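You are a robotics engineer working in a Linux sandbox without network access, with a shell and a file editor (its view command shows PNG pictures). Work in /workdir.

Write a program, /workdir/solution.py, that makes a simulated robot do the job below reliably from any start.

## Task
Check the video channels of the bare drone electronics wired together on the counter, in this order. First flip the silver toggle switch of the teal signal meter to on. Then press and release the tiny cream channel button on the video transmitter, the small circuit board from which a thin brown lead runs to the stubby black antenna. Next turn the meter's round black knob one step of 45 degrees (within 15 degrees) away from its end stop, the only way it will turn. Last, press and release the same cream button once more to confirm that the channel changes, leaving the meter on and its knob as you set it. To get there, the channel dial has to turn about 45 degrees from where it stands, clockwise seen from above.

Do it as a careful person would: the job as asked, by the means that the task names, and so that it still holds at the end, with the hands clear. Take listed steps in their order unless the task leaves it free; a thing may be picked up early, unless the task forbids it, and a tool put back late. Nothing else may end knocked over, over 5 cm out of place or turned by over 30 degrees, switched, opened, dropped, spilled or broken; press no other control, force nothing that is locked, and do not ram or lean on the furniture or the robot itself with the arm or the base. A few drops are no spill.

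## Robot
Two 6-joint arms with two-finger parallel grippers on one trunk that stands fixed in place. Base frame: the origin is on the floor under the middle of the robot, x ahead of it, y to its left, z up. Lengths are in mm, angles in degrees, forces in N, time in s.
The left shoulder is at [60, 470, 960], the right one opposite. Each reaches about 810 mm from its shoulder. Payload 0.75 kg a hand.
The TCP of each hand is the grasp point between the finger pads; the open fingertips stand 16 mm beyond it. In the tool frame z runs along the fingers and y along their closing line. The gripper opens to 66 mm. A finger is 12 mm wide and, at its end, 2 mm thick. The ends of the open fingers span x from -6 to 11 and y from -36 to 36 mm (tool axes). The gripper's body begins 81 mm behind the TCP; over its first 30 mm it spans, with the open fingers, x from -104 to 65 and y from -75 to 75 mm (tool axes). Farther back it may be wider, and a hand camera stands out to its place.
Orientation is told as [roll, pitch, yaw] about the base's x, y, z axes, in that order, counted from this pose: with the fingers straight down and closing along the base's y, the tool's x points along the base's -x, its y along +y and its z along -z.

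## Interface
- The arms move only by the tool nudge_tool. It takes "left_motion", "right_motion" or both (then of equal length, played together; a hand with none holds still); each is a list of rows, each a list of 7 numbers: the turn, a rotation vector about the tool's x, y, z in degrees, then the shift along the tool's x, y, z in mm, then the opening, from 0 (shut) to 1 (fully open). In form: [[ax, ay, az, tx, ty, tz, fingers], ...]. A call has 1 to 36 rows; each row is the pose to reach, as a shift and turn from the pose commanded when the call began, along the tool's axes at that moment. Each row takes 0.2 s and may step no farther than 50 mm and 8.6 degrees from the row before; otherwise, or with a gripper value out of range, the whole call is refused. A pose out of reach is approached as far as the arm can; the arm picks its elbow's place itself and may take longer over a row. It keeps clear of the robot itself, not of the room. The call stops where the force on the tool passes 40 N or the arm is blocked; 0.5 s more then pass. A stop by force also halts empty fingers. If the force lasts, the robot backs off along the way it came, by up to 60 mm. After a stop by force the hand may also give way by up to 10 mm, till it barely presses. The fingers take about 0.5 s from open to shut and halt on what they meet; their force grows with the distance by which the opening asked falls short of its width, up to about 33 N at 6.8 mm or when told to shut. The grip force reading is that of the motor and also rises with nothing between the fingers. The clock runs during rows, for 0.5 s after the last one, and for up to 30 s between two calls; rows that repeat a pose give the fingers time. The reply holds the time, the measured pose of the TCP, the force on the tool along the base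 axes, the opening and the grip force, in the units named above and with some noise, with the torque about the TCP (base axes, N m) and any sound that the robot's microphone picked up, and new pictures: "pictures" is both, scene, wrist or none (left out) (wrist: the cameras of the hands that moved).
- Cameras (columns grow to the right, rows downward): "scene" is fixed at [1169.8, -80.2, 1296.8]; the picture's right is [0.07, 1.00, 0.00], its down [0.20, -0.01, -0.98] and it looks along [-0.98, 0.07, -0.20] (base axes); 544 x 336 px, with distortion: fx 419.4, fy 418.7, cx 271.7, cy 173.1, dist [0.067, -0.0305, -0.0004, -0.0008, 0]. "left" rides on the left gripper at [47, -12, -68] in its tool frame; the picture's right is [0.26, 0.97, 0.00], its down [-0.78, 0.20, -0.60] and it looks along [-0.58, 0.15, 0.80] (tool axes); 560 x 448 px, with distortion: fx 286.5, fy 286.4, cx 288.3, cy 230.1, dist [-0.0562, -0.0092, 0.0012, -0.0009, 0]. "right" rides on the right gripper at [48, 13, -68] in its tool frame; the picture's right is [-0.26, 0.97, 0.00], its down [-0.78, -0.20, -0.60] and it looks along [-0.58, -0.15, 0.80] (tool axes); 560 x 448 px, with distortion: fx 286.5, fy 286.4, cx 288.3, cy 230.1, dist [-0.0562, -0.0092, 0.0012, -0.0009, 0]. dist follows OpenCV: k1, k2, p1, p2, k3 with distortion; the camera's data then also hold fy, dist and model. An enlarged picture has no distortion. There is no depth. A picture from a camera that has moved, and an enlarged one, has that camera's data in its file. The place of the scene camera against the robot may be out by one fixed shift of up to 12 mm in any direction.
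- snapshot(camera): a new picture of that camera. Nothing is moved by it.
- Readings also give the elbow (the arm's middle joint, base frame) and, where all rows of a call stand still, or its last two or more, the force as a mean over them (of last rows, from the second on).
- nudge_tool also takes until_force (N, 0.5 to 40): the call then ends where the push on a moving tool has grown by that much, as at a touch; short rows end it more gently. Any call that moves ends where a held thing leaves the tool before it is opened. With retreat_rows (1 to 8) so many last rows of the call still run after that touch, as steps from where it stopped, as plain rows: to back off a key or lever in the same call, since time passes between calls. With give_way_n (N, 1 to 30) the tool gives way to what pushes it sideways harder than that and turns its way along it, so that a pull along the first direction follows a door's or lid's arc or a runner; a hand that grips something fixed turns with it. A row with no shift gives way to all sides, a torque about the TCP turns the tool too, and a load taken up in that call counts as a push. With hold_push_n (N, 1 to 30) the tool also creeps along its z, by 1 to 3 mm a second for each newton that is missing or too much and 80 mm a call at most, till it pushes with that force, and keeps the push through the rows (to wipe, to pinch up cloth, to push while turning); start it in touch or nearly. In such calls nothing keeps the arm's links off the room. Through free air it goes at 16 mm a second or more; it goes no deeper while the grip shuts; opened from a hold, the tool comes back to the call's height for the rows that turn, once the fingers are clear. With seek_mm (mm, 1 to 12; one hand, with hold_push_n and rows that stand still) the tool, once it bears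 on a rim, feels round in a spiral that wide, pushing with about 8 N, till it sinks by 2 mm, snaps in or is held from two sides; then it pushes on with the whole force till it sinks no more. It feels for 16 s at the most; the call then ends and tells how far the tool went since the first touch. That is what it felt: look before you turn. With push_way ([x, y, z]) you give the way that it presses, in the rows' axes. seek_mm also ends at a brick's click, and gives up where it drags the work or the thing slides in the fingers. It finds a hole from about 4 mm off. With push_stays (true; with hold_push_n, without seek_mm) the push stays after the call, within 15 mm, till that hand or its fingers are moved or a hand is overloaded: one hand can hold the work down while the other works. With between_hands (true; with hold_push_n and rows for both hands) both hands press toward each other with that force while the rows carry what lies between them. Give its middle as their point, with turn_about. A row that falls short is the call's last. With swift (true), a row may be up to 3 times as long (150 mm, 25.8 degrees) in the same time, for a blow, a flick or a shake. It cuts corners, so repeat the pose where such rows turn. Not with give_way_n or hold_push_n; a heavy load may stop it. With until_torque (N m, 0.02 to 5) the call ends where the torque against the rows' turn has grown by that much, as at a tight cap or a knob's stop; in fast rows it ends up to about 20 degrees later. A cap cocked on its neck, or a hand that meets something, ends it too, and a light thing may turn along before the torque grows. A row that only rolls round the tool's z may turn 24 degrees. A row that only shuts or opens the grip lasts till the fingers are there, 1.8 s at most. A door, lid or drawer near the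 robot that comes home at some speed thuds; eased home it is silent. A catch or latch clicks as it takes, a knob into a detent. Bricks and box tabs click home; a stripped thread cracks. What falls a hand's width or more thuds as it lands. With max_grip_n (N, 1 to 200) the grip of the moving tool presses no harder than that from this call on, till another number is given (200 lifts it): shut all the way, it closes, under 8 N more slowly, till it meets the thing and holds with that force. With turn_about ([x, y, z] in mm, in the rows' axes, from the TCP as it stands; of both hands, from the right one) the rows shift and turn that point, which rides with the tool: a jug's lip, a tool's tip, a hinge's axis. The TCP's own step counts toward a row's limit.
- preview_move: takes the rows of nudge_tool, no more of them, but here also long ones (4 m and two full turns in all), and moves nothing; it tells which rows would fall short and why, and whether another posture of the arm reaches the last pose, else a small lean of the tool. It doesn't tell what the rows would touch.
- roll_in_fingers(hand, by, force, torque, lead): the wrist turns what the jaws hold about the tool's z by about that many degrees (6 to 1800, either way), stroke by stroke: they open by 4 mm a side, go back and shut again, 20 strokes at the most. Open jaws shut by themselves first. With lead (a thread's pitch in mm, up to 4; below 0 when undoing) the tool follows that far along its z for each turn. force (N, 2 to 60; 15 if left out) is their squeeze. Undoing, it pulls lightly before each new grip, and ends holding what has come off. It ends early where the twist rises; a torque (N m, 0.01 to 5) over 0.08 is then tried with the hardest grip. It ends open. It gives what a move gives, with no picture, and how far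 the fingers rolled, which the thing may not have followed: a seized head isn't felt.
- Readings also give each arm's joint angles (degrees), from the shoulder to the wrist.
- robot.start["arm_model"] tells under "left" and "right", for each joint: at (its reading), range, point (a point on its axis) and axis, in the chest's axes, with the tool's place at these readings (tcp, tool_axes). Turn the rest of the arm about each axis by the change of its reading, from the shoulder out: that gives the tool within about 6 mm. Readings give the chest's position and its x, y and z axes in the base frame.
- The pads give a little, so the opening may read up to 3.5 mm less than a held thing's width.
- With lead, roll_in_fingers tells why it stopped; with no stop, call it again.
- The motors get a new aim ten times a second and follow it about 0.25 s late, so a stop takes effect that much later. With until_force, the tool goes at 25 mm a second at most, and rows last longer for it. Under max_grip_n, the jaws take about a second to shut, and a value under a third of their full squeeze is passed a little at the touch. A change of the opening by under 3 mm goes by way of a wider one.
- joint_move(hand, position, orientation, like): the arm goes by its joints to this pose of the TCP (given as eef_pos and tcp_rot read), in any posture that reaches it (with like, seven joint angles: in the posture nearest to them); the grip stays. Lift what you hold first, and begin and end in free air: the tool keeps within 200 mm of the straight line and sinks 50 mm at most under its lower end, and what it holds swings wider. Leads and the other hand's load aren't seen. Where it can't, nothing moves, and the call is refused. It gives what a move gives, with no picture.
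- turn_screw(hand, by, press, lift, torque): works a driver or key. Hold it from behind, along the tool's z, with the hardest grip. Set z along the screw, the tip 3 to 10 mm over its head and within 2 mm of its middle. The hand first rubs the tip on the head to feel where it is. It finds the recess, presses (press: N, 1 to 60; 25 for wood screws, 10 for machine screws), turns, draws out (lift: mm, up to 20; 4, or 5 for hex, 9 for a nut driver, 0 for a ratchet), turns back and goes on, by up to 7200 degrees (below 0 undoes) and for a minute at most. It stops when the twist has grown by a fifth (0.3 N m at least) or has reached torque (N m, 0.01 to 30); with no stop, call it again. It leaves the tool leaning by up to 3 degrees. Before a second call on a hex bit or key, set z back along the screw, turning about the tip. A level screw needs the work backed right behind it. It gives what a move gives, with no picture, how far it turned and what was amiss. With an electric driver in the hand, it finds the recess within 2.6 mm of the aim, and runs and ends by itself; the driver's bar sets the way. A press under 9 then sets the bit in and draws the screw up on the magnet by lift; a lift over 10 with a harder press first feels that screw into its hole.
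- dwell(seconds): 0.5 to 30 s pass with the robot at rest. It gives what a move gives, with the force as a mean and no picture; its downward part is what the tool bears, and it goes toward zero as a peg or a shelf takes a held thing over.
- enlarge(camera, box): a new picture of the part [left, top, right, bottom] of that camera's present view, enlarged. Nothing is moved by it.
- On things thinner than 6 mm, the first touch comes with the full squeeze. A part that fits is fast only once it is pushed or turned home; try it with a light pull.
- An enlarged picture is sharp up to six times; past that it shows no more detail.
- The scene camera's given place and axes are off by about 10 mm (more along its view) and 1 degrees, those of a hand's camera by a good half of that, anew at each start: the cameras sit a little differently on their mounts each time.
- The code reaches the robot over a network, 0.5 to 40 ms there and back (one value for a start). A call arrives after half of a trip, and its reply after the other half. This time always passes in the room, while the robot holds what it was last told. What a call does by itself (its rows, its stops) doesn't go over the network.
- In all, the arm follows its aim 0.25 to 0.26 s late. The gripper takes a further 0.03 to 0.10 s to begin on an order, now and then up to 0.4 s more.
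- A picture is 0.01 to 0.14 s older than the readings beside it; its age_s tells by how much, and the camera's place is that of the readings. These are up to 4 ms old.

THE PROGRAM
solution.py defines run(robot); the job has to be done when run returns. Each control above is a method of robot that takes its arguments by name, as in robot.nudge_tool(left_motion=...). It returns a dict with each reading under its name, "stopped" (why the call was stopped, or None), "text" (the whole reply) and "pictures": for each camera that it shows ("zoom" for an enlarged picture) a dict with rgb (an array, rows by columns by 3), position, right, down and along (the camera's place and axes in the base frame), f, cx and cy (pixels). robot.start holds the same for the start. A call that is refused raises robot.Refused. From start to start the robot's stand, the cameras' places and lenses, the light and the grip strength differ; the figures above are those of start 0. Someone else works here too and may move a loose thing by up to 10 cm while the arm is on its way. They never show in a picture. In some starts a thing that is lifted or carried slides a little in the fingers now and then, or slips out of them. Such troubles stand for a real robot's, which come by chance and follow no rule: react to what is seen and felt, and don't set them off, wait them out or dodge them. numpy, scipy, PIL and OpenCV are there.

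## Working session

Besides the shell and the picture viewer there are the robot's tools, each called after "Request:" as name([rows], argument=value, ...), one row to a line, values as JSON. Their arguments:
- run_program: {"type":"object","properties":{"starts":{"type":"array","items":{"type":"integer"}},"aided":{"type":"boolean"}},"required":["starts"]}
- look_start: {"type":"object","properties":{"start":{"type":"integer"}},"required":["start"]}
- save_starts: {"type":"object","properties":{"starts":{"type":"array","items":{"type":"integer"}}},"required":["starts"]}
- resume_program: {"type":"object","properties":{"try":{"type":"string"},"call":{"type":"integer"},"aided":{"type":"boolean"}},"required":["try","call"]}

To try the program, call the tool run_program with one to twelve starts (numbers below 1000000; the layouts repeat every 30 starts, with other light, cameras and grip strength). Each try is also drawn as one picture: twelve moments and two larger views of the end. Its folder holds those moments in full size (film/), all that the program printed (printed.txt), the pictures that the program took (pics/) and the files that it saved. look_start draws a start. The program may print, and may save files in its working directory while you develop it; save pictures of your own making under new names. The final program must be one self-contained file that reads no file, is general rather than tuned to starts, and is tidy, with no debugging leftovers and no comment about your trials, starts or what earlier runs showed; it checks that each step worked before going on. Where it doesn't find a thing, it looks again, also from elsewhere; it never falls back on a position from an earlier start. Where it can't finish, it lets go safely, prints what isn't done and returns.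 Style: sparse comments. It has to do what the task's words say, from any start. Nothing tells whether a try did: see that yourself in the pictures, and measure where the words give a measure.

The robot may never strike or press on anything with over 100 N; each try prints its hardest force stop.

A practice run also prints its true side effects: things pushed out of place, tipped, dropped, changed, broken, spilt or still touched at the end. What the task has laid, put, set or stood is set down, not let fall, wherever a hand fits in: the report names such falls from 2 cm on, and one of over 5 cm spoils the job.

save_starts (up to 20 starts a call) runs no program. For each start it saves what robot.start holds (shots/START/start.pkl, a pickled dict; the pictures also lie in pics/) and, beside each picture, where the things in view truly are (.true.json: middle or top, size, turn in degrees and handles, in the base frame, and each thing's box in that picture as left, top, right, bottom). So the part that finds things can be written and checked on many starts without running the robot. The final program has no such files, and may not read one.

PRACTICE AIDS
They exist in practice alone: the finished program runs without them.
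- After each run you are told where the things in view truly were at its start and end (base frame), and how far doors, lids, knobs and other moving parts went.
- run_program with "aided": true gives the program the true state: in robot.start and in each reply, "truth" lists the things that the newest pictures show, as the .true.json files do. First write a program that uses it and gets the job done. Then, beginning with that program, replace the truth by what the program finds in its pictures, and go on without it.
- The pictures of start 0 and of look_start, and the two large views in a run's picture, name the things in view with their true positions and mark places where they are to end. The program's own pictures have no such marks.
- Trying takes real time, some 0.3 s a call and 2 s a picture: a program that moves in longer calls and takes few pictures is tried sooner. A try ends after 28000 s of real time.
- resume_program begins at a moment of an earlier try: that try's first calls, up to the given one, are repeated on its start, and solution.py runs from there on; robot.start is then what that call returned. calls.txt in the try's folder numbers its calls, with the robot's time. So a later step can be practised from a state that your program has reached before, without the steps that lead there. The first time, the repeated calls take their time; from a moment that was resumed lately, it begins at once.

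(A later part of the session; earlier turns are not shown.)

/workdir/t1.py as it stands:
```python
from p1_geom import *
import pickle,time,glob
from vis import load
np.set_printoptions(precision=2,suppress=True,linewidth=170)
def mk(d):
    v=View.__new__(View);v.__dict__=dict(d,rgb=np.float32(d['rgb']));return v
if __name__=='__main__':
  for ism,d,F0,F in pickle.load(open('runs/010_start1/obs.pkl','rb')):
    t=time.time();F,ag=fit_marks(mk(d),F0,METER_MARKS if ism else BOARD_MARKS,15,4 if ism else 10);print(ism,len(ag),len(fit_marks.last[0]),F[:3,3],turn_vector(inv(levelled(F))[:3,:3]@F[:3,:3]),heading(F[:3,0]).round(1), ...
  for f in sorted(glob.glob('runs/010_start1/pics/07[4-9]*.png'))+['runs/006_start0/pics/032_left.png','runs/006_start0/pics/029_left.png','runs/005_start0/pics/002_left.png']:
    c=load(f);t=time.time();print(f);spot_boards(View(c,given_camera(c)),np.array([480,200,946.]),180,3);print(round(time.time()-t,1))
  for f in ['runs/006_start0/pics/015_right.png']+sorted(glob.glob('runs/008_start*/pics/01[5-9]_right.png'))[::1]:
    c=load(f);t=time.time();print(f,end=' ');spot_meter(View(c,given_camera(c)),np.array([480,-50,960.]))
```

```bash
cd /workdir && ls && cat p1_geom.py
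```

```text
__pycache__
an1.py
an2.py
ba1.py
ba2.py
cal0.pkl
exp.py
exp_a.py
fitfing.py
lib.py
mont.py
obs.pkl
p1_geom.py
p2_arm.py
pics
rect1.py
runs
shots
solution.py
start0
t1.py
t2.py
tab.py
vis.py
vobs0.pkl
vobs1.pkl
"""Switches the meter on, presses the channel button, turns the knob one step and presses again.

Lengths are in mm, angles in degrees, and poses are 4 x 4 matrices.
"""
from collections import namedtuple

import cv2
import numpy as np
from numpy.linalg import inv, norm
from scipy.ndimage import map_coordinates
from scipy.optimize import least_squares
from scipy.spatial.transform import Rotation

# The fingers end in a blade that runs along the tool's x.
TIP = np.array([2.5, 0.0, 16.0])
BLADE_HALF, BLADE_THICK = 5.0, 1.7
FULL_OPENING = 66.0
FINGERS_DOWN = np.diag([-1.0, 1.0, -1.0])
# Per joint: how far its aim must lead to keep it sliding, and the wiggle that frees it.
FRICTION = np.array([0.1, 0.9, 0.3, 0.2, 0.15, 0.2])
WIGGLE = np.array([0.45, 0.0, 0.95, 0.8, 0.8, 0.8])

Mark = namedtuple("Mark", "kind x y z half_x half_y")

# The meter's frame: the middle of its face, with x from OFF to ON.
METER_SIZE = (120.0, 100.0, 34.0)
SWITCH = np.array([-23.0, 28.0, 0.0])
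KNOB = np.array([-24.0, -18.0, 0.0])
KNOB_RADIUS, KNOB_TOP = 13.0, 22.0
DISPLAY = Mark("display", 24.6, 0, 0.3, 15, 38.4)
METER_MARKS = (
    [Mark("disc", x, y, 0.3, 2, 2) for x in (-55, 55) for y in (-45, 45)]
    + [Mark("corner", DISPLAY.x + (DISPLAY.half_x - 2) * i, (DISPLAY.half_y - 2) * j, DISPLAY.z, 2.1 * i, 2.1 * j)
       for i in (-1, 1) for j in (-1, 1)]
    + [Mark("text", x, y, 0, 1.15, half) for x, y, half in (
        (-37.5, 28.3, 3.1), (-9.0, 28.3, 2.2), (-24.3, 2.0, 2), (-7.3, -8.0, 2),
        (-7.3, -28.4, 2), (-24.3, -38.5, 2), (-44.4, -18.2, 7.4))]
    + [Mark("text", 47.8, -0.3, 0, 1.8, 26.4)])

# The transmitter's frame: the top of its button, with x toward the antenna.
RING_NEAR = Mark("ring", -0.6, -5.65, -1.7, 2.6, 2.6)
RING_FAR = Mark("ring", -30.6, -5.65, -1.7, 2.6, 2.6)
POWER_LAMP = Mark("lamp", -3.5, -3.8, -1.4, 0.8, 0.8)
BOARD_MARKS = (
    [RING_NEAR, RING_FAR, POWER_LAMP, Mark("ring", -8.5, 2.6, 0.7, 1, 1), Mark("text", -24.3, 2.6, 0.7, 0.5, 2.6)]
    + [Mark("corner", -15.8 + 8.3 * i, 2.5 + 7.8 * j, 0.7, 1.25 * i, 1.25 * j) for i in (-1, 1) for j in (-1, 1)])


class Failed(Exception):
    """A step that cannot be finished."""


class Lost(Exception):
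    """The thing is no longer where it was last seen, or the hand did not get there."""


def pose(rotation=np.eye(3), position=(0, 0, 0)):
    out = np.eye(4)
    out[:3, :3], out[:3, 3] = rotation, position
    return out


def turn(*vector):
    return Rotation.from_rotvec(vector, degrees=True).as_matrix()


def turn_vector(rotation):
    return Rotation.from_matrix(rotation).as_rotvec(degrees=True)


def offset(six):
    return pose(turn(*six[:3]), six[3:])


def raised(frame, height):
    return pose(position=(0, 0, height)) @ frame


def apply(frame, points):
    return np.asarray(points, float) @ frame[:3, :3].T + frame[:3, 3]


def heading(vector):
    return np.degrees(np.arctan2(vector[1], vector[0]))


def wrap(angle):
    return (angle + 180) % 360 - 180


def levelled(frame):
    return pose(turn(0, 0, heading(frame[:3, 0])), frame[:3, 3])


def blur(image, sigma):
    return cv2.GaussianBlur(image.astype(np.float32), (0, 0), sigma)


def grid(half_x, half_y, per_mm):
    i, j = int(half_x * per_mm), int(half_y * per_mm)
    return np.mgrid[-i:i + 1, -j:j + 1] / per_mm


def given_camera(picture):
    axes = np.column_stack([picture["right"], picture["down"], picture["along"]])
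    return pose(Rotation.from_matrix(axes).as_matrix(), picture["position"])


class View:
    """A picture with the pose of its camera."""

    def __init__(self, picture, camera):
        self.rgb = np.ascontiguousarray(picture["rgb"], np.float32)
        self.size = np.array(self.rgb.shape[1::-1])
        self.camera = camera
        self.focal = np.array([picture["f"], picture.get("fy", picture["f"])])
        self.centre = np.array([picture["cx"], picture["cy"]]) - 0.5
        self.dist = np.array(picture.get("dist", np.zeros(5)), float)

    def project(self, points, frame=np.eye(4)):
        local = apply(inv(self.camera) @ frame, points)
        x, y = (local[..., k] / np.maximum(local[..., 2], 1) for k in (0, 1))
        k1, k2, p1, p2, k3 = self.dist
        r = np.minimum(x * x + y * y, 2.5)
        gain = 1 + r * (k1 + r * (k2 + r * k3))
        bent = [x * gain + 2 * p1 * x * y + p2 * (r + 2 * x * x), y * gain + 2 * p2 * x * y + p1 * (r + 2 * y * y)]
        return self.centre + self.focal * np.stack(bent, -1)

    def rays(self, pixels):
        bent = (np.reshape(pixels, (-1, 1, 2)) - self.centre) / self.focal
        straight = cv2.undistortPoints(bent, np.eye(3), self.dist).reshape(-1, 2)
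        return np.column_stack([straight, np.ones(len(straight))]) @ self.camera[:3, :3].T

    def at_height(self, pixel, z):
        ray = self.rays(pixel)[0]
        return self.camera[:3, 3] + ray * (z - self.camera[2, 3]) / min(ray[2], -1e-3)

    def shows(self, pixels):
        return ((pixels > 3) & (pixels < self.size - 4)).all(-1)

    def flatten(self, frame, x, y, z=0.0):
        """The picture as it lies on a plane of the frame."""
        pixels = self.project(np.stack([x, y, np.full_like(x, z)], -1), frame)
        return cv2.remap(self.rgb, pixels.astype(np.float32), None, cv2.INTER_LINEAR)


def finger_outline(opening, camera_y):
    """Points on the fingers' silhouette, and its direction there, in the tool frame."""
    points, directions = [], []
    for side in (-1, 1):
        mirror = np.array([1, side, 1])
        outer = TIP + (BLADE_HALF, opening / 2 + BLADE_THICK, 0)
        inner = TIP + (-BLADE_HALF, opening / 2 - 0.08, 0)
        edges = [(outer, (0.2, 0.45, -1), np.linspace(3, 30, 20))]
        if side * camera_y < opening / 2 - 3:
            edges += [(inner, (-0.358, 0.1, -1), np.linspace(2, 40, 20)), (inner, (1, 0, 0), np.linspace(2.5, 7.5, 5))]
        for start, direction, steps in edges:
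            points += list((start + np.outer(steps, direction)) * mirror)
            directions += [direction * mirror] * len(steps)
    return np.array(points), np.array(directions)


def rough_mount(view, opening):
    """The camera's place in the tool frame, from the two dark fingertips."""
    grey = view.rgb.mean(2)
    count, labels, stats, _ = cv2.connectedComponentsWithStats(np.uint8(grey < 0.4 * np.percentile(grey, 70)))
    tips = {}
    for label in 1 + np.argsort(-stats[1:, cv2.CC_STAT_AREA])[:2]:
        rays = view.rays(np.argwhere(labels == label)[:, ::-1])
        rays = rays[rays[:, 2] > 0.3]
        if len(rays):
            rays /= rays[:, 2:]
            side = np.sign(rays[:, 1].mean())
            tips[side] = rays[np.argmax(rays[:, 0] - 0.3 * side * rays[:, 1])]
    if len(tips) < 2:
        return view.camera[:3, 3]
    depth = (opening + BLADE_THICK) / max(tips[1][1] - tips[-1][1], 0.1)
    return TIP + (BLADE_HALF, 0, 0) - depth * (tips[1] + tips[-1]) / 2


def nearest_edges(view, points, directions, search):
    pixels = view.project(points)
    normals = (view.project(points + 0.1 * directions) - pixels)[:, ::-1] * (1, -1)
    normals /= norm(normals, axis=1, keepdims=True)
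    lines = pixels[:, None] + np.arange(-search, search, 0.1)[:, None] * normals[:, None]
    grey = blur(view.rgb.mean(2), 0.8)
    ahead, behind = (map_coordinates(grey, (lines + side * normals[:, None]).T[::-1], mode="nearest").T
                     for side in (1, -1))
    contrast = abs(ahead - behind)
    clear = (contrast.max(1) > 20) & view.shows(pixels)
    return points[clear], lines[np.arange(len(lines)), contrast.argmax(1)][clear], normals[clear]


def fit_mount(shots, nominal):
    """The camera's true pose in the tool frame, from (opening, picture) pairs, the widest first."""
    start = pose(nominal[:3, :3], rough_mount(View(shots[0][1], nominal), shots[0][0]))
    views = [View(picture, start) for _, picture in shots]
    six = np.zeros(6)

    def misfit(six):
        for view in views:
            view.camera = start @ offset(six)
        gaps = [((view.project(points) - found) * normals).sum(1) for view, (points, found, normals) in zip(views, edges)]
        return np.concatenate(gaps + [0.3 * six[:3]])

    for search in (12, 8, 4, 3):
        mount = start @ offset(six)
        edges = [nearest_edges(View(picture, mount), *finger_outline(opening, mount[1, 3]), search)
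                 for opening, picture in shots]
        if sum(len(points) for points, _, _ in edges) < 90:
            return None
        fit = least_squares(misfit, six, loss="soft_l1", f_scale=0.3)
        six = fit.x
    print('mount', (start @ offset(six))[:3, 3], turn_vector((start @ offset(six))[:3, :3] @ nominal[:3, :3].T), np.percentile(abs(fit.fun), 75), len(fit.fun))  #D
    return start @ offset(six) if np.percentile(abs(fit.fun), 75) < 0.7 else None


def greenness(rgb):
    return rgb[..., 1] - np.maximum(rgb[..., 0], rgb[..., 2])


def match_mark(view, frame, mark, search, per_mm):
    """How well the mark fits at each shift from its expected place."""
    margin = 8 / per_mm
    half_x, half_y = (np.floor((np.abs(mark[4:]) + margin) * per_mm) + 0.01) / per_mm
    x, y = grid(half_x, half_y, per_mm)
    u, v = x / mark.half_x, y / mark.half_y
    radius = np.hypot(u, v)
    shape = {"disc": radius < 1, "lamp": radius < 1, "ring": (radius < 1) & (radius > 0.5),
             "text": (abs(u) < 1) & (abs(v) < 1), "corner": (u > 1) | (v > 1)}[mark.kind]
    x, y = grid(half_x + search, half_y + search, per_mm)
    rgb = view.flatten(frame, x + mark.x, y + mark.y, mark.z)
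    image = {"lamp": greenness(rgb), "corner": rgb[..., 1]}.get(mark.kind, rgb[..., 0])
    return cv2.matchTemplate(blur(image, 1.6), blur(shape, 2.0), cv2.TM_CCOEFF_NORMED)


def find_mark(view, frame, mark, search, per_mm):
    """The mark's shift from its expected place, or None."""
    if not view.shows(view.project(mark[1:4], frame)):
        return None
    score = match_mark(view, frame, mark, search, per_mm)
    i, j = np.unravel_index(score.argmax(), score.shape)
    if score[i, j] < 0.6 or not (0 < i < score.shape[0] - 1 and 0 < j < score.shape[1] - 1):
        return None
    between = [(a - c) / (2 * (a - 2 * b + c) - 1e-9) for a, b, c in (score[i - 1:i + 2, j], score[i, j - 1:j + 2])]
    return np.append((np.add((i, j), between) - (np.array(score.shape) - 1) / 2) / per_mm, 0)


def slack(score, pixels):
    return cv2.dilate(np.maximum(score, 0), cv2.getStructuringElement(cv2.MORPH_ELLIPSE, (2 * pixels + 1,) * 2))


def best_shift(score, per_mm):
    peak = np.array(np.unravel_index(score.argmax(), score.shape))
    return np.append((peak - (np.array(score.shape) - 1) / 2) / per_mm, 0)


def fit_marks(view, frame, marks, search, per_mm):
    """The frame moved so that its marks lie on the picture, and the marks that agree with it."""
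    together = sum(slack(match_mark(view, frame, mark, search, per_mm), 10) ** 2 for mark in marks)
    start = frame = frame @ pose(position=best_shift(blur(together, 4), per_mm))
    scale = per_mm * norm(view.camera[:3, 3] - frame[:3, 3]) / view.focal[0]

    def misfit(six):
        gaps = scale * (view.project(points, start @ offset(six)) - pixels)
        return np.concatenate([gaps.ravel(), 0.25 * six[:3], 0.05 * six[3:]])

    for span in (16, 8, 5):
        shifts = {mark: find_mark(view, frame, mark, span / per_mm, per_mm) for mark in marks}
        seen = [mark for mark in marks if shifts[mark] is not None]
        if len(seen) < 4:
            return frame, []
        points = np.array([mark[1:4] for mark in seen])
        pixels = view.project(points + [shifts[mark] for mark in seen], frame)
        fit = least_squares(misfit, np.zeros(6), loss="soft_l1", f_scale=0.8)
        frame = start @ offset(fit.x)
    fit_marks.last = (seen, pixels, fit.fun[:-6].reshape(-1, 2))  #D
    if norm(fit.x[:3]) > 15:
        return start, []
    return frame, [mark for mark, gap in zip(seen, fit.fun[:-6].reshape(-1, 2)) if norm(gap) < 2.5]


def tealness(rgb):
    return rgb[..., 1] - rgb[..., 0] - np.maximum(rgb[..., 2] - rgb[..., 1], 0)


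def goldness(rgb):
    return np.minimum(rgb[..., 0], 1.3 * rgb[..., 1]) - rgb[..., 2]


def spot_meter(view, near):
    """The likeliest rough frame of the meter: a teal face with the display and the knob left out."""
    per_mm, best = 0.4, (-1, None)
    x, y = grid(80, 80, per_mm)
    shapes = {}
    for yaw in range(0, 360, 5):
        u, v, _ = np.moveaxis(np.stack([x, y, 0 * x], -1) @ turn(0, 0, yaw), -1, 0)
        face = (abs(u) < METER_SIZE[0] / 2) & (abs(v) < METER_SIZE[1] / 2)
        display = (abs(u - DISPLAY.x) < DISPLAY.half_x) & (abs(v) < DISPLAY.half_y)
        shapes[yaw] = blur(face & ~display & (np.hypot(u - KNOB[0], v - KNOB[1]) > KNOB_RADIUS), 1)
    for height in range(-30, 61, 15):
        plane = pose(position=near + (0, 0, height))
        image = blur(tealness(view.flatten(plane, *grid(280, 280, per_mm))), 1)
        for yaw, shape in shapes.items():
            score = cv2.matchTemplate(image, shape, cv2.TM_CCOEFF_NORMED)
            score *= cv2.matchTemplate(image, shape, cv2.TM_CCOEFF) > 8 * shape.var() * shape.size
            if score.max() > best[0]:
                best = score.max(), plane @ pose(turn(0, 0, yaw), best_shift(score, per_mm))
    print('spot_meter', best[0], best[1][:3, 3], heading(best[1][:3, 0]))  #D
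    return best[1] if best[0] > 0.45 else None


def spot_boards(view, near, radius, count):
    """The likeliest rough frames of the transmitter: two gold rings, with a green lamp beside one."""
    per_mm = 2
    plane = pose(position=near)
    rgb = view.flatten(plane, *grid(radius, radius, per_mm), RING_NEAR.z)
    gold, green = goldness(rgb) + rgb[..., 0], greenness(rgb)
    ring = np.hypot(*grid(3.5, 3.5, per_mm)) / RING_NEAR.half_x
    ring = blur((ring < 1) & (ring > 0.5), 1)
    rings = slack(np.pad(cv2.matchTemplate(gold, ring, cv2.TM_CCOEFF_NORMED), len(ring) // 2) - 0.25, 3)
    lamps = slack(np.minimum(cv2.morphologyEx(blur(green, 1), cv2.MORPH_TOPHAT, np.ones((9, 9))) / 25, 1), 2)

    def seen_from_button(image, mark, yaw):
        x, y, _ = turn(0, 0, yaw) @ mark[1:4] * per_mm
        return cv2.warpAffine(image, np.float32([[1, 0, -y], [0, 1, -x]]), image.shape[::-1])

    best, yaws = np.zeros_like(gold), np.zeros_like(gold)
    for yaw in range(0, 360, 4):
        score = blur(seen_from_button(rings, RING_NEAR, yaw) * seen_from_button(rings, RING_FAR, yaw)
                     * seen_from_button(lamps, POWER_LAMP, yaw), 2)
        yaws[score > best] = yaw
        best = np.maximum(best, score)
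    frames = []
    for _ in range(count):
        row, column = np.unravel_index(best.argmax(), best.shape)
        frames.append(plane @ pose(turn(0, 0, yaws[row, column]), best_shift(best, per_mm)))
        print('spot_board %.2f' % (best.max() ** (1 / 3)), frames[-1][:3, 3], wrap(yaws[row, column]))  #D
        cv2.circle(best, (int(column), int(row)), 6 * per_mm, 0, -1)
    return frames
```

```bash
cd /workdir && cat p2_arm.py && echo ------------- && cat exp_a.py && echo ------------- && cat exp.py
```

```text
class Arm:
    """One arm. `pose` is its reading and `aim` the pose where it would rest without friction."""

    def __init__(self, robot, side):
        self.robot, self.side = robot, side
        model = robot.start["arm_model"][side]
        chest = pose(np.transpose(robot.start["chest axes"]), robot.start["chest position"])
        self.used = [k for k, axis in enumerate(model["axis"]) if norm(axis) > 0.5]
        self.rest_joints = np.array(model["at"])[self.used]
        self.points = apply(chest, model["point"])[self.used]
        self.axes = [axis / norm(axis) for axis in np.array(model["axis"])[self.used] @ chest[:3, :3].T]
        self.shoulder = self.points[1]
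        self.read(robot.start)
        self.rest = self.aim = self.pose
        self.wrist = apply(inv(self.rest), self.points[4])
        self.reach = 0.96 * (norm(self.points[2] - self.shoulder) + norm(self.points[4] - self.points[2]))
        self.opening = FULL_OPENING
        self.mount = inv(self.pose) @ given_camera(robot.start["pictures"][side])
        self.lens = robot.start["pictures"][side]
        self.calibrated = False

    def read(self, reply):
        rotation = Rotation.from_euler("xyz", reply[self.side + "_tcp_rot"], degrees=True).as_matrix()
        self.pose = pose(rotation @ FINGERS_DOWN, reply[self.side + "_eef_pos"])
        self.joints = np.array(reply[self.side + "_joint angles"])[self.used]
        self.width = reply[self.side + "_width"]
        self.clicked = "click" in reply["text"].lower()
        self.reply = reply  #D
        extra = [l for l in reply['text'].split('\n') if not l.startswith(('left_', 'right_', 'chest', 'clock', 'left joints', 'right joints'))]  #D
        if extra: print('   !!', reply['clock'], extra)  #D

    def forward(self, joints):
        """The tool's pose at these joint angles, and its Jacobian (turn, then shift)."""
        frame, axes, points = np.eye(4), [], []
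        for axis, point, angle in zip(self.axes, self.points, joints - self.rest_joints):
            axes.append(frame[:3, :3] @ axis)
            points.append(apply(frame, point))
            rotation = turn(*axis * angle)
            frame = frame @ pose(rotation, point - rotation @ point)
        frame = frame @ self.rest
        return frame, np.hstack([axes, np.radians(np.cross(axes, frame[:3, 3] - points))]).T

    def solve(self, goal, joints):
        for _ in range(40):
            frame, jacobian = self.forward(joints)
            error = np.append(turn_vector(goal[:3, :3] @ frame[:3, :3].T), goal[:3, 3] - frame[:3, 3])
            if abs(error).max() < 1e-3:
                break
            change = np.linalg.solve(jacobian.T @ jacobian + 1e-4 * np.eye(6), jacobian.T @ error)
            joints = joints + change * min(1, 10 / abs(change).max())
        return joints

    def bearing(self, point):
        return heading(point[:3] - self.shoulder)

    def reaching(self, point, yaw, held=TIP, lean=0.0, toward=None):
        """The tool pose that puts `held` at the point, leaning no more than the reach asks for."""
        toward = self.bearing(point) if toward is None else toward
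        for angle in np.arange(lean, 75):
            rotation = turn(0, 0, toward) @ turn(0, -angle, 0) @ turn(0, 0, yaw - toward) @ FINGERS_DOWN
            goal = pose(rotation, point - rotation @ held)
            if norm(apply(goal, self.wrist) - self.shoulder) < self.reach:
                return goal
        raise Lost("it is out of reach")

    def play(self, path, **options):
        for first in range(0, len(path), 36):
            part = path[first:first + 36]
            steps = [inv(self.aim) @ frame for frame in part]
            rows = [[*turn_vector(step[:3, :3]), *step[:3, 3], self.opening / FULL_OPENING] for step in steps]
            reply = self.robot.nudge_tool(**{self.side + "_motion": np.round(rows, 4).tolist()}, **options)
            self.read(reply)
            self.aim = self.pose if reply["stopped"] else part[-1]
            if reply["stopped"]:
                raise Lost(f"the arm was stopped ({reply['stopped']})")

    def play_joints(self, path, **options):
        self.play([self.forward(joints)[0] for joints in path], **options)

    def posture(self, frame):
        """Position, lean and yaw of a tool pose; blending these never winds the wrist past its stops."""
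        lean = Rotation.align_vectors([frame[:3, 2]], [(0, 0, -1)])[0]
        bearing = self.bearing(apply(frame, self.wrist))
        yaw = bearing + wrap(heading(-lean.inv().apply(frame[:3, 0])) - bearing)
        return np.concatenate([frame[:3, 3], lean.as_rotvec(degrees=True), [yaw]])

    def line(self, goal, step):
        start, end = self.posture(self.aim), self.posture(goal)
        change = end - start
        count = int(max(norm(change[:3]) / step, (norm(change[3:6]) + abs(change[6])) / 6.5)) + 1
        return [pose(turn(*blend[3:6]) @ turn(0, 0, blend[6]) @ FINGERS_DOWN, blend[:3])
                for blend in np.linspace(start, end, count + 1)[1:]]

    def move(self, goal, step=25.0):
        self.glide(self.line(goal, step))
        self.aim = self.pose

    def grip(self, opening, **options):
        self.opening = opening
        self.play([self.aim] * 3, **options)

    def glide(self, path):
        """Follows a path with each joint's aim ahead by its friction, and ends with none ahead."""
        joints, lead, rows = self.solve(self.aim, self.joints), 0, []
        for frame in path:
            before, joints = joints, self.solve(frame, joints)
            lead = np.clip(lead + 8 * (joints - before), -FRICTION, FRICTION)
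            rows.append(joints + lead)
        self.play_joints(rows + rows[-1:] * 3 + [joints] * 2)

    def trim(self, goal):
        """Sets the fingertips finely: the sticky shoulder stands still and a fading wiggle frees the other joints."""
        joints = self.solve(self.aim, self.joints)
        jacobian = self.forward(joints)[1] * (WIGGLE > 0)
        jacobian[3:] += np.radians(np.cross(jacobian[:3].T, self.aim[:3, :3] @ TIP)).T
        error = np.append(turn_vector(goal[:3, :3] @ self.aim[:3, :3].T), apply(goal, TIP) - apply(self.aim, TIP))
        weights = np.repeat([0.3, 1], 3)
        joints = joints + np.linalg.lstsq(jacobian * weights[:, None], error * weights, rcond=1e-3)[0]
        wiggle = WIGGLE * (1, 1, 1, -np.sign(jacobian[3:, 3] @ jacobian[3:, 0]), -1, 1)
        self.play_joints([joints] + [joints + wiggle * (1 - k / 26) * (-1) ** k for k in range(24)] + [joints] * 2)
        self.aim = self.pose

    def place(self, goal, tolerance):
        """Brings the fingertips to the goal by the readings; the tolerance is along the goal's axes."""
        for _ in range(7):
            error = apply(inv(goal) @ self.pose, TIP) - TIP
            print('   place', error, turn_vector(self.pose[:3, :3] @ goal[:3, :3].T))  #D
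            askew = norm(turn_vector(self.pose[:3, :3] @ goal[:3, :3].T))
            if (abs(error) < tolerance).all() and askew < 4:
                return
            if norm(error) > 6 or askew > 4:
                self.move(goal, 5)
            else:
                self.trim(goal)

    def rise(self, height):
        """Takes the fingertips straight up to this height, leaning the hand if the reach asks for it."""
        tip = apply(self.aim, TIP)
        if tip[2] < height - 1:
            across = turn(0, 0, self.bearing(tip)) @ (0, -1, 0)
            for angle in range(60):
                rotation = turn(*across * angle) @ self.aim[:3, :3]
                goal = pose(rotation, (*tip[:2], height) - rotation @ TIP)
                if norm(apply(goal, self.wrist) - self.shoulder) < self.reach:
                    break
            self.move(goal, 15)

    def travel(self, goal):
        clear = apply(self.rest, TIP)[2] - 50
        self.rise(clear)
        self.move(goal)

    def park(self):
        if norm(self.aim[:3, 3] - self.rest[:3, 3]) > 20:
            self.travel(self.rest)

    def calibrate(self):
        """Finds where the camera really sits, from the fingers' outline against the bright room."""
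        for yaw, lean in ((0, 80), (0, 68), (20, 80), (-20, 80)):
            if self.calibrated:
                return
            self.travel(pose(turn(0, 0, yaw) @ turn(0, -lean, 0) @ FINGERS_DOWN,
                             self.shoulder + turn(0, 0, yaw) @ (380, 0, 300)))
            shots = []
            for opening in (FULL_OPENING / 4, FULL_OPENING):
                self.grip(opening)
                self.grip(opening)
                shots.insert(0, (self.width, self.robot.snapshot(camera=self.side)["pictures"][self.side]))
            mount = fit_mount(shots, self.mount)
            if mount is not None:
                self.mount, self.calibrated = mount, True
        if not self.calibrated:
            raise Failed(f"the {self.side} camera does not show its fingers clearly")

    def look(self, point=None, radius=None):
        """A new picture, enlarged to this radius round the point if one is given."""
        camera = self.pose @ self.mount
        if point is None:
            return View(self.robot.snapshot(camera=self.side)["pictures"][self.side], camera)
        lens = View(self.lens, camera)
        half = lens.size * np.clip(radius * lens.focal[1] / norm(point - camera[:3, 3]) / lens.size[1], 1 / 12, 0.4)
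        middle = np.clip(lens.project(point), half, lens.size - half)
        box = [int(value) for value in (*(middle - half), *(middle + half))]
        return View(self.robot.enlarge(camera=self.side, box=box)["pictures"]["zoom"], camera)

    def overlook(self, point, distance, swing=0.0):
        """Holds the camera above the point, which then shows between the open fingers."""
        eye = self.mount[:3, 3]
        sight = TIP + (12, 0, 0) - eye
        spin = (150 - swing) * (1 if self.side == "left" else -1)
        self.opening = FULL_OPENING
        self.travel(self.reaching(point, self.bearing(point) + spin, eye + distance * sight / norm(sight), lean=15))


-------------
def run(robot):
    import pickle
    np.set_printoptions(precision=2,suppress=True,linewidth=170)
    d=np.array([t for t in robot.start['truth'] if t['name']=='channel dial'][0]['pivot'])
    M=pose(position=d+[24,18,0]);B=pose(turn(0,0,-72),d+[62,216,-28])
    R,L=Arm(robot,'right'),Arm(robot,'left');OBS=[]
    def see(arm,F,marks,search,per,rad=None,c=(0,0,0)):
        v=arm.look(apply(F,c),rad) if rad else arm.look();F0=F
        F,ag=fit_marks(v,F,marks,search,per);OBS.append((marks is METER_MARKS,dict(v.__dict__,rgb=np.uint8(v.rgb)),F0,F));pickle.dump(OBS,open('obs.pkl','wb'))
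        print('see',len(ag),F[:3,3],turn_vector(inv(levelled(F))[:3,:3]@F[:3,:3]),'%.1f'%heading(F[:3,0]),'tip',apply(inv(F)@arm.pose,TIP));return F
    R.calibrate()
    R.overlook(M[:3,3],230);M=see(R,M,METER_MARKS,25,4,90)
    yaw=heading(M[:3,0])+90
    for h in (50,12):
        G=inv(levelled(M))@R.reaching(apply(levelled(M),SWITCH+(9,0,h+3)),yaw)
        if h==50:R.move(R.reaching(apply(levelled(M),SWITCH+(9,0,110)),yaw));R.opening=52
        R.place(M@G,1.5);M=see(R,M,METER_MARKS,12,4)
    R.place(M@G,1);M=see(R,M,METER_MARKS,4,4)
    for w in (36,30,26,22,18): R.grip(w);print(w,R.width,R.reply['right_grasp_force'])
    R.grip(52);M=see(R,M,METER_MARKS,6,4)
    R.rise(1030);R.overlook(M[:3,3],230);M=see(R,M,METER_MARKS,15,4,90)
    R.park()
    L.calibrate()
    L.overlook(B[:3,3],260);L.look();L.look(B[:3,3],100)
    L.overlook(B[:3,3],200);B=see(L,B,BOARD_MARKS,18,10,30,(-15,2,0))
    yaw=heading(B[:3,0])
    L.move(L.reaching(apply(B,(2.5,0,100)),yaw));B=see(L,B,BOARD_MARKS,15,10,30,(-15,2,0))
    for h in (50,20):
        L.opening=1
        G=inv(levelled(B))@L.reaching(apply(levelled(B),(2.5,0,h)),yaw)
        L.place(B@G,1);B=see(L,B,BOARD_MARKS,6,10,22,(-15,2,0))
-------------
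def run(robot):
    np.set_printoptions(precision=2,suppress=True,linewidth=170)
    A=Arm(robot,'left');rng=np.random.default_rng(0)
    G=A.reaching(np.array([520,190,1010.]),-72);A.move(raised(G,30));A.move(G)
    q0=A.solve(A.aim,A.joints);sg=np.array([1,-1,1,1,-1,1])
    J=A.forward(q0)[1][3:].T;sg[3]=-np.sign(J[3]@J[0])
    base=np.array([.5,2,1,.9,.9,.9])
    for name,amp,per,end in [('slow',1,2,.1),('fast',1,1,.1),('fast1.4',1.4,1,.1),('fast2',2,1,.1),('fast1.2e',1.2,1,.35)]:
        P=[]
        for k in range(8):
            q=A.solve(pose(position=rng.uniform(-3,3,3))@G,q0)
            A.play_joints([q+sg*base*amp*(1-(1-end)*i/31)*(-1)**(i//per) for i in range(32)]+[q]*3)
            P.append(apply(A.pose,TIP)-apply(A.aim,TIP))
        print(name,np.mean(P,0),np.std(P,0))
```

```bash
cd /workdir && cat t2.py && echo ------- && cat ba2.py && echo ------- && cat mont.py && echo ------ && cat vis.py && ls runs && ls runs/010_start1 runs/010_start1/pics
```

```text
from t1 import *
import sys
O=[(mk(d),F0) for ism,d,F0,F in pickle.load(open('runs/010_start1/obs.pkl','rb')) if not ism]+[(View(c,given_camera(c)),given_camera(c)@T) for c,T in pickle.load(open('vobs0.pkl','rb'))]
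out=[]
for v,F in O:
    F,ag=fit_marks(v,F,BOARD_MARKS,15,10);print(len(ag),turn_vector(inv(levelled(F))[:3,:3]@F[:3,:3]),np.array([match_mark(v,F,m,.8,10).max() for m in BOARD_MARKS]))
    X,Y=np.mgrid[5:-38:-1/10,16:-11:-1/10];im=np.uint8(v.flatten(F,X,Y,.7))
    for m in BOARD_MARKS[3:]:
        e=(m.half_x,m.half_y) if m.kind=='corner' else (0,0)
        cv2.circle(im,(int((16-m.y-e[1])*10),int((5-m.x-e[0])*10)),2,(0,255,0) if m in ag else (255,0,0),-1)
    out.append(im)
cv2.imwrite('pics/a.png',np.hstack(out)[...,::-1])
-------
from t1 import *
d='runs/006_start0/pics/';e='runs/010_start1/pics/'
V={d+'023':(1.4,(0,0),dict(A=(279,317),B=(626,117),G=(327,318),R2=(370,355),K=(319,384),LB=(548,177),LC=(704,345),LD=(494,448),AE=(545,482))),
d+'026':(1.4,(784,0),dict(A=(1094,227),B=(1528,438),G=(1124,268),R2=(1103,315),K=(1046,299),LA=(1167,280),LB=(1455,415),LC=(1335,582),LD=(1088,462),O=(1152,391),AE=(1120,553),P1=(1086,386))),
d+'030':(1.4,(0,623),dict(A=(446,841),G=(430,891),R2=(365,903),K=(349,853),LA=(471,938),LD=(208,988),O=(342,996),AE=(183,1088),P1=(284,937))),
d+'033':(1.4,(784,623),dict(A=(1307,946),G=(1258,966),R2=(1199,925),K=(1244,884),LA=(1273,1027),LD=(1026,866),LC=(843,1109),O=(1127,973),AE=(973,932))),
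e+'078':(.9,(504,403),dict(A=(869,549),B=(795,733),G=(850,561),R2=(823,550),K=(836,528),LA=(860,586),LB=(809,709),LC=(694,663),LD=(742,542),O=(796,578))),
e+'081':(.9,(1008,403),dict(A=(1191,722),B=(1240,480),G=(1208,707),R2=(1236,715),K=(1226,743),LA=(1190,694),LB=(1222,538),LC=(1353,577),LD=(1316,722),O=(1260,688)))}
names=sorted({k for v in V.values() for k in v[2]});C={n:load(n+'_zoom.png') for n in V};C={n:View(c,given_camera(c)) for n,c in C.items()}
W={n:pose(turn(0,0,-72),[508,128+50*('010' in n),946]) for n in V}
P0=dict(A=(0,-5,-2.5),B=(-30,-5,-2.5),G=(-3,-3,-2),R2=(-3.5,0,-2),K=(0,0,0),LA=(-6,-6,0),LB=(-24,-6,0),LC=(-24,11,0),LD=(-6,11,0),O=(-8,3,0),AE=(-11,11,6),P1=(-4,5,1))
def un(x): return dict(zip(names,x[36:].reshape(-1,3))),{n:W[n]@offset(x[6*i:6*i+6]) for i,n in enumerate(V)}
def res(x,pr=0):
    P,T=un(x);o=[]
    for n,(sc,off,pk) in V.items():
        for k,u in pk.items():
            g=C[n].project(P[k],T[n])-((np.array(u)-off+.5)/sc-.5);o+=list(g)
            if pr and norm(g)>2:print(n[-3:],k,g)
    o+=list(10*np.r_[P['K'],P['A'][2]-P['B'][2],P['A'][0]-P['B'][0]-30,P['LA'][1]+P['LD'][1]-P['LB'][1]-P['LC'][1],P['LA'][2]+P['LB'][2]-P['LC'][2]-P['LD'][2]])
    return np.r_[o,x[:36].reshape(6,6)[:,:3].ravel()*.1]
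r=least_squares(res,np.r_[np.zeros(36),np.array([P0[k] for k in names]).ravel()])
r=least_squares(res,r.x,loss='soft_l1');P,T=un(r.x);res(r.x,1)
print(np.std(r.fun));print(r.x[:36].reshape(6,6))
print({k:P[k].round(2).tolist() for k in P})
pickle.dump([(C[n].__dict__,T[n]) for n in V],open('vobs1.pkl','wb'))
-------
import sys,glob,numpy as np,cv2
# usage: mont.py out ncols scale files...
out,nc,sc=sys.argv[1],int(sys.argv[2]),float(sys.argv[3])
fs=sys.argv[4:]
ims=[cv2.imread(f) for f in fs]
H=max(i.shape[0] for i in ims);W=max(i.shape[1] for i in ims)
T=[]
for f,i in zip(fs,ims):
    t=np.zeros((H,W,3),np.uint8);t[:i.shape[0],:i.shape[1]]=i
    t=cv2.resize(t,None,fx=sc,fy=sc,interpolation=cv2.INTER_AREA if sc<1 else cv2.INTER_CUBIC)
    p=f.split('/'); lab=(p[1] if len(p)>2 else '')+' '+p[-1][:-4]
    cv2.putText(t,lab,(3,12),0,0.4,(0,255,255),1);T.append(t)
while len(T)%nc:T.append(T[0]*0)
cv2.imwrite(out,np.vstack([np.hstack(T[i:i+nc]) for i in range(0,len(T),nc)]))
------
import numpy as np, cv2
from scipy.spatial.transform import Rotation as Rot
from scipy.optimize import least_squares
from scipy.ndimage import map_coordinates
def pose(R=np.eye(3),p=(0,0,0)):
    T=np.eye(4);T[:3,:3]=R;T[:3,3]=p;return T
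def rv(v): return Rot.from_rotvec(v,degrees=True).as_matrix()
def step(x): return pose(rv(x[:3]),x[3:6])
inv=np.linalg.inv
def app(T,P): return np.asarray(P,float)@T[:3,:3].T+T[:3,3]
def campose(c): 
    return pose(Rot.from_matrix(np.c_[c['right'],c['down'],c['along']]).as_matrix(),c['position'])
def KD(c): return np.array([[c['f'],0,c['cx']-.5],[0,c.get('fy',c['f']),c['cy']-.5],[0,0,1.]]),np.array(c.get('dist',np.zeros(5)),float)
def project(c,P):
    P=np.asarray(P,float);z=np.maximum(P[...,2],1);x,y=P[...,0]/z,P[...,1]/z
    K,(k1,k2,p1,p2,k3)=KD(c);r=np.minimum(x*x+y*y,2.5);s=1+r*(k1+r*(k2+r*k3))
    return np.stack([K[0,2]+K[0,0]*(x*s+2*p1*x*y+p2*(r+2*x*x)),K[1,2]+K[1,1]*(y*s+p1*(r+2*y*y)+2*p2*x*y)],-1)
def rays(c,uv):
    K,D=KD(c);n=cv2.undistortPoints(np.asarray(uv,float).reshape(-1,1,2),K,D).reshape(-1,2)
    return np.c_[n,np.ones(len(n))]
def load(path):
    import json
    c=json.load(open(path[:-4]+'.json'));c={k:(np.array(v) if isinstance(v,list) else v) for k,v in c.items()}
    c['rgb']=cv2.imread(path)[...,::-1].copy();return c

TIP_X=(-2.5,7.5);TIP_Z=16.;TIP_T=1.7
def finger_edges(w,camy):
    P,D=[],[]
    for s in(-1,1):
        y=w/2-.08;front=np.array([TIP_X[1],y,TIP_Z]);rear=np.array([TIP_X[0],y,TIP_Z])
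        L=[(front+[0,1.74,0],(.2,.45,-1),np.linspace(3,30,20))]
        if s*camy<y-3: L+=[(rear,(-.358,.1,-1),np.linspace(2,40,20)),(rear,(1,0,0),np.linspace(2.5,7.5,5))]
        for p,d,ts in L:
            for t in ts: P.append((p+t*np.array(d))*[1,s,1]);D.append(np.array(d)*[1,s,1])
    return np.array(P),np.array(D)
def calibrate(shots,N):
    w,c=max(shots,key=lambda s:s[0])
    g=c['rgb'].mean(2);n,lab,st,_=cv2.connectedComponentsWithStats((g<.4*np.percentile(g,70)).astype(np.uint8))
    tips=[]
    for i in 1+np.argsort(-st[1:,4])[:2]:
        v,u=np.nonzero(lab==i);r=rays(c,np.c_[u,v])@N[:3,:3].T;r/=r[:,2:]
        side=np.sign(r[:,1].mean());k=np.argmax(r[:,0]-0.3*side*r[:,1]);tips.append((side,r[k]))
    tips.sort(key=lambda t:t[0]);a,b=tips[0][1],tips[1][1];z=w/(b[1]-a[1])
    T=N.copy();T[:3,3]=np.array([7.5,0,16])-z*(a+b)/2;x=np.zeros(6)
    for rng in (12,8,4,3):
        obs=[]
        for w,c in shots:
            M=T@step(x);P,D=finger_edges(w,M[1,3]);u=project(c,app(inv(M),P));t=project(c,app(inv(M),P+.1*D))-u
            n=t[:,::-1]*[1,-1];n/=np.linalg.norm(n,axis=1)[:,None]
            S=u[:,None]+np.arange(-rng,rng+.01,.1)[None,:,None]*n[:,None]
            g=cv2.GaussianBlur(c['rgb'].mean(2),(0,0),.8)
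            f=lambda S:map_coordinates(g,[S[...,1],S[...,0]],order=3,mode='nearest')
            d=abs(f(S+n[:,None])-f(S-n[:,None]));k=d.argmax(1);ok=(d.max(1)>25)&(u>5).all(1)&(u<[555,440]).all(1)
            obs.append((c,P[ok],S[np.arange(len(k)),k][ok],n[ok]))
        r=least_squares(lambda x:np.concatenate([((project(c,app(inv(T@step(x)),P))-q)*n).sum(1) for c,P,q,n in obs]+[x[:3]*.3]),x,loss='soft_l1',f_scale=.3);x=r.x
    return T@step(x),np.percentile(abs(r.fun),80)

# x,y,z,half x,half y,kind
METER=[(x,y,.3,2,2,'disc') for x in(-55,55) for y in(-45,45)]+[(-37.5,28.3,0,1.15,3.1,'bar'),(-9,28.3,0,1.15,2.2,'bar'),(-24.3,2,0,1.15,2,'bar'),(-24.3,-38.5,0,1.15,2,'bar'),(-7.3,-8,0,1.15,2,'bar'),(-7.3,-28.4,0,1.15,2,'bar'),(-44.4,-18.2,0,1.15,7.4,'bar'),(47.8,-.3,0,1.8,26.4,'bar')]+[(x,y,.3,4*sx,4*np.sign(y),'corner') for x,sx in((9.6,-1),(39.6,1)) for y in(-38.4,38.4)]
def find_mark(c,T,m,search,res=4):
    x,y,z,a,b,kind=m
    hx,hy=abs(a)+2,abs(b)+2
    def grid(e):
        i,j=int((hx+e)*res),int((hy+e)*res);return np.mgrid[-i:i+1,-j:j+1]/res
    X,Y=grid(0)
    if kind=='disc':t=np.hypot(X,Y)<a
    elif kind=='bar':t=(abs(X)<a)&(abs(Y)<b)
    else:t=np.maximum(np.sign(X*a),np.sign(Y*b))
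    t=cv2.GaussianBlur(t.astype(np.float32),(0,0),.5*res)
    X,Y=grid(search);uv=project(c,app(T,np.stack([X+x,Y+y,0*X+z],-1))).astype(np.float32)
    im=cv2.remap(c['rgb'],uv,None,cv2.INTER_LINEAR)[...,1 if kind=='corner' else 0].astype(np.float32)
    im=cv2.GaussianBlur(im,(0,0),.4*res)
    s=cv2.matchTemplate(im,t,cv2.TM_CCOEFF_NORMED);i,j=np.unravel_index(s.argmax(),s.shape)
    if not(0<i<len(s)-1 and 0<j<s.shape[1]-1) or s[i,j]<.6 or np.ptp(im[i:i+len(t),j:j+t.shape[1]])<12:return None
    sub=lambda v:.5*(v[0]-v[2])/(v[0]-2*v[1]+v[2]-1e-9)
    d=(np.array([i+sub(s[i-1:i+2,j]),j+sub(s[i,j-1:j+2])])-(np.array(s.shape)-1)/2)/res
    return d,project(c,app(T,[x+d[0],y+d[1],z])),s[i,j]
def track(c,T,marks,searches=(6,2.5,1.5)):
    for se in searches:
        F=[(k,find_mark(c,T,m,se)) for k,m in enumerate(marks)];F=[(k,*f) for k,f in F if f]
        if len(F)<4:return None,[]
        d=np.array([f[1] for f in F]);near=np.linalg.norm(d[:,None]-d,axis=2)<max(1.5,se/4);keep=near[near.sum(1).argmax()]
        F=[f for f,k in zip(F,keep) if k]
        P=np.array([marks[f[0]][:3] for f in F]);u=np.array([f[2] for f in F])
        r=least_squares(lambda x:np.r_[(project(c,app(T@step(x),P))-u).ravel(),x*np.r_[[.1]*3,[.01]*3]],np.zeros(6),loss='soft_l1',f_scale=.5)
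        T=T@step(r.x)
    e=np.linalg.norm(r.fun[:-6].reshape(-1,2),axis=1)
    return T,[(f[0],f[2],x) for f,x in zip(F,e)]
002_start1
004_start0
005_start0
006_start0
007_start0
008_start2
008_start8
009_start8
010_start1
011_start1
011_start5
runs/010_start1:
calls.txt
film
film.png
obs.pkl
pics
printed.txt
solution.py

runs/010_start1/pics:
000_left.json
000_left.png
000_right.json
000_right.png
000_scene.json
000_scene.png
005_right.json
005_right.png
008_right.json
008_right.png
011_zoom.json
011_zoom.png
026_right.json
026_right.png
039_right.json
039_right.png
049_right.json
049_right.png
057_right.json
057_right.png
063_zoom.json
063_zoom.png
069_left.json
069_left.png
072_left.json
072_left.png
075_left.json
075_left.png
076_zoom.json
076_zoom.png
078_zoom.json
078_zoom.png
081_zoom.json
081_zoom.png
```

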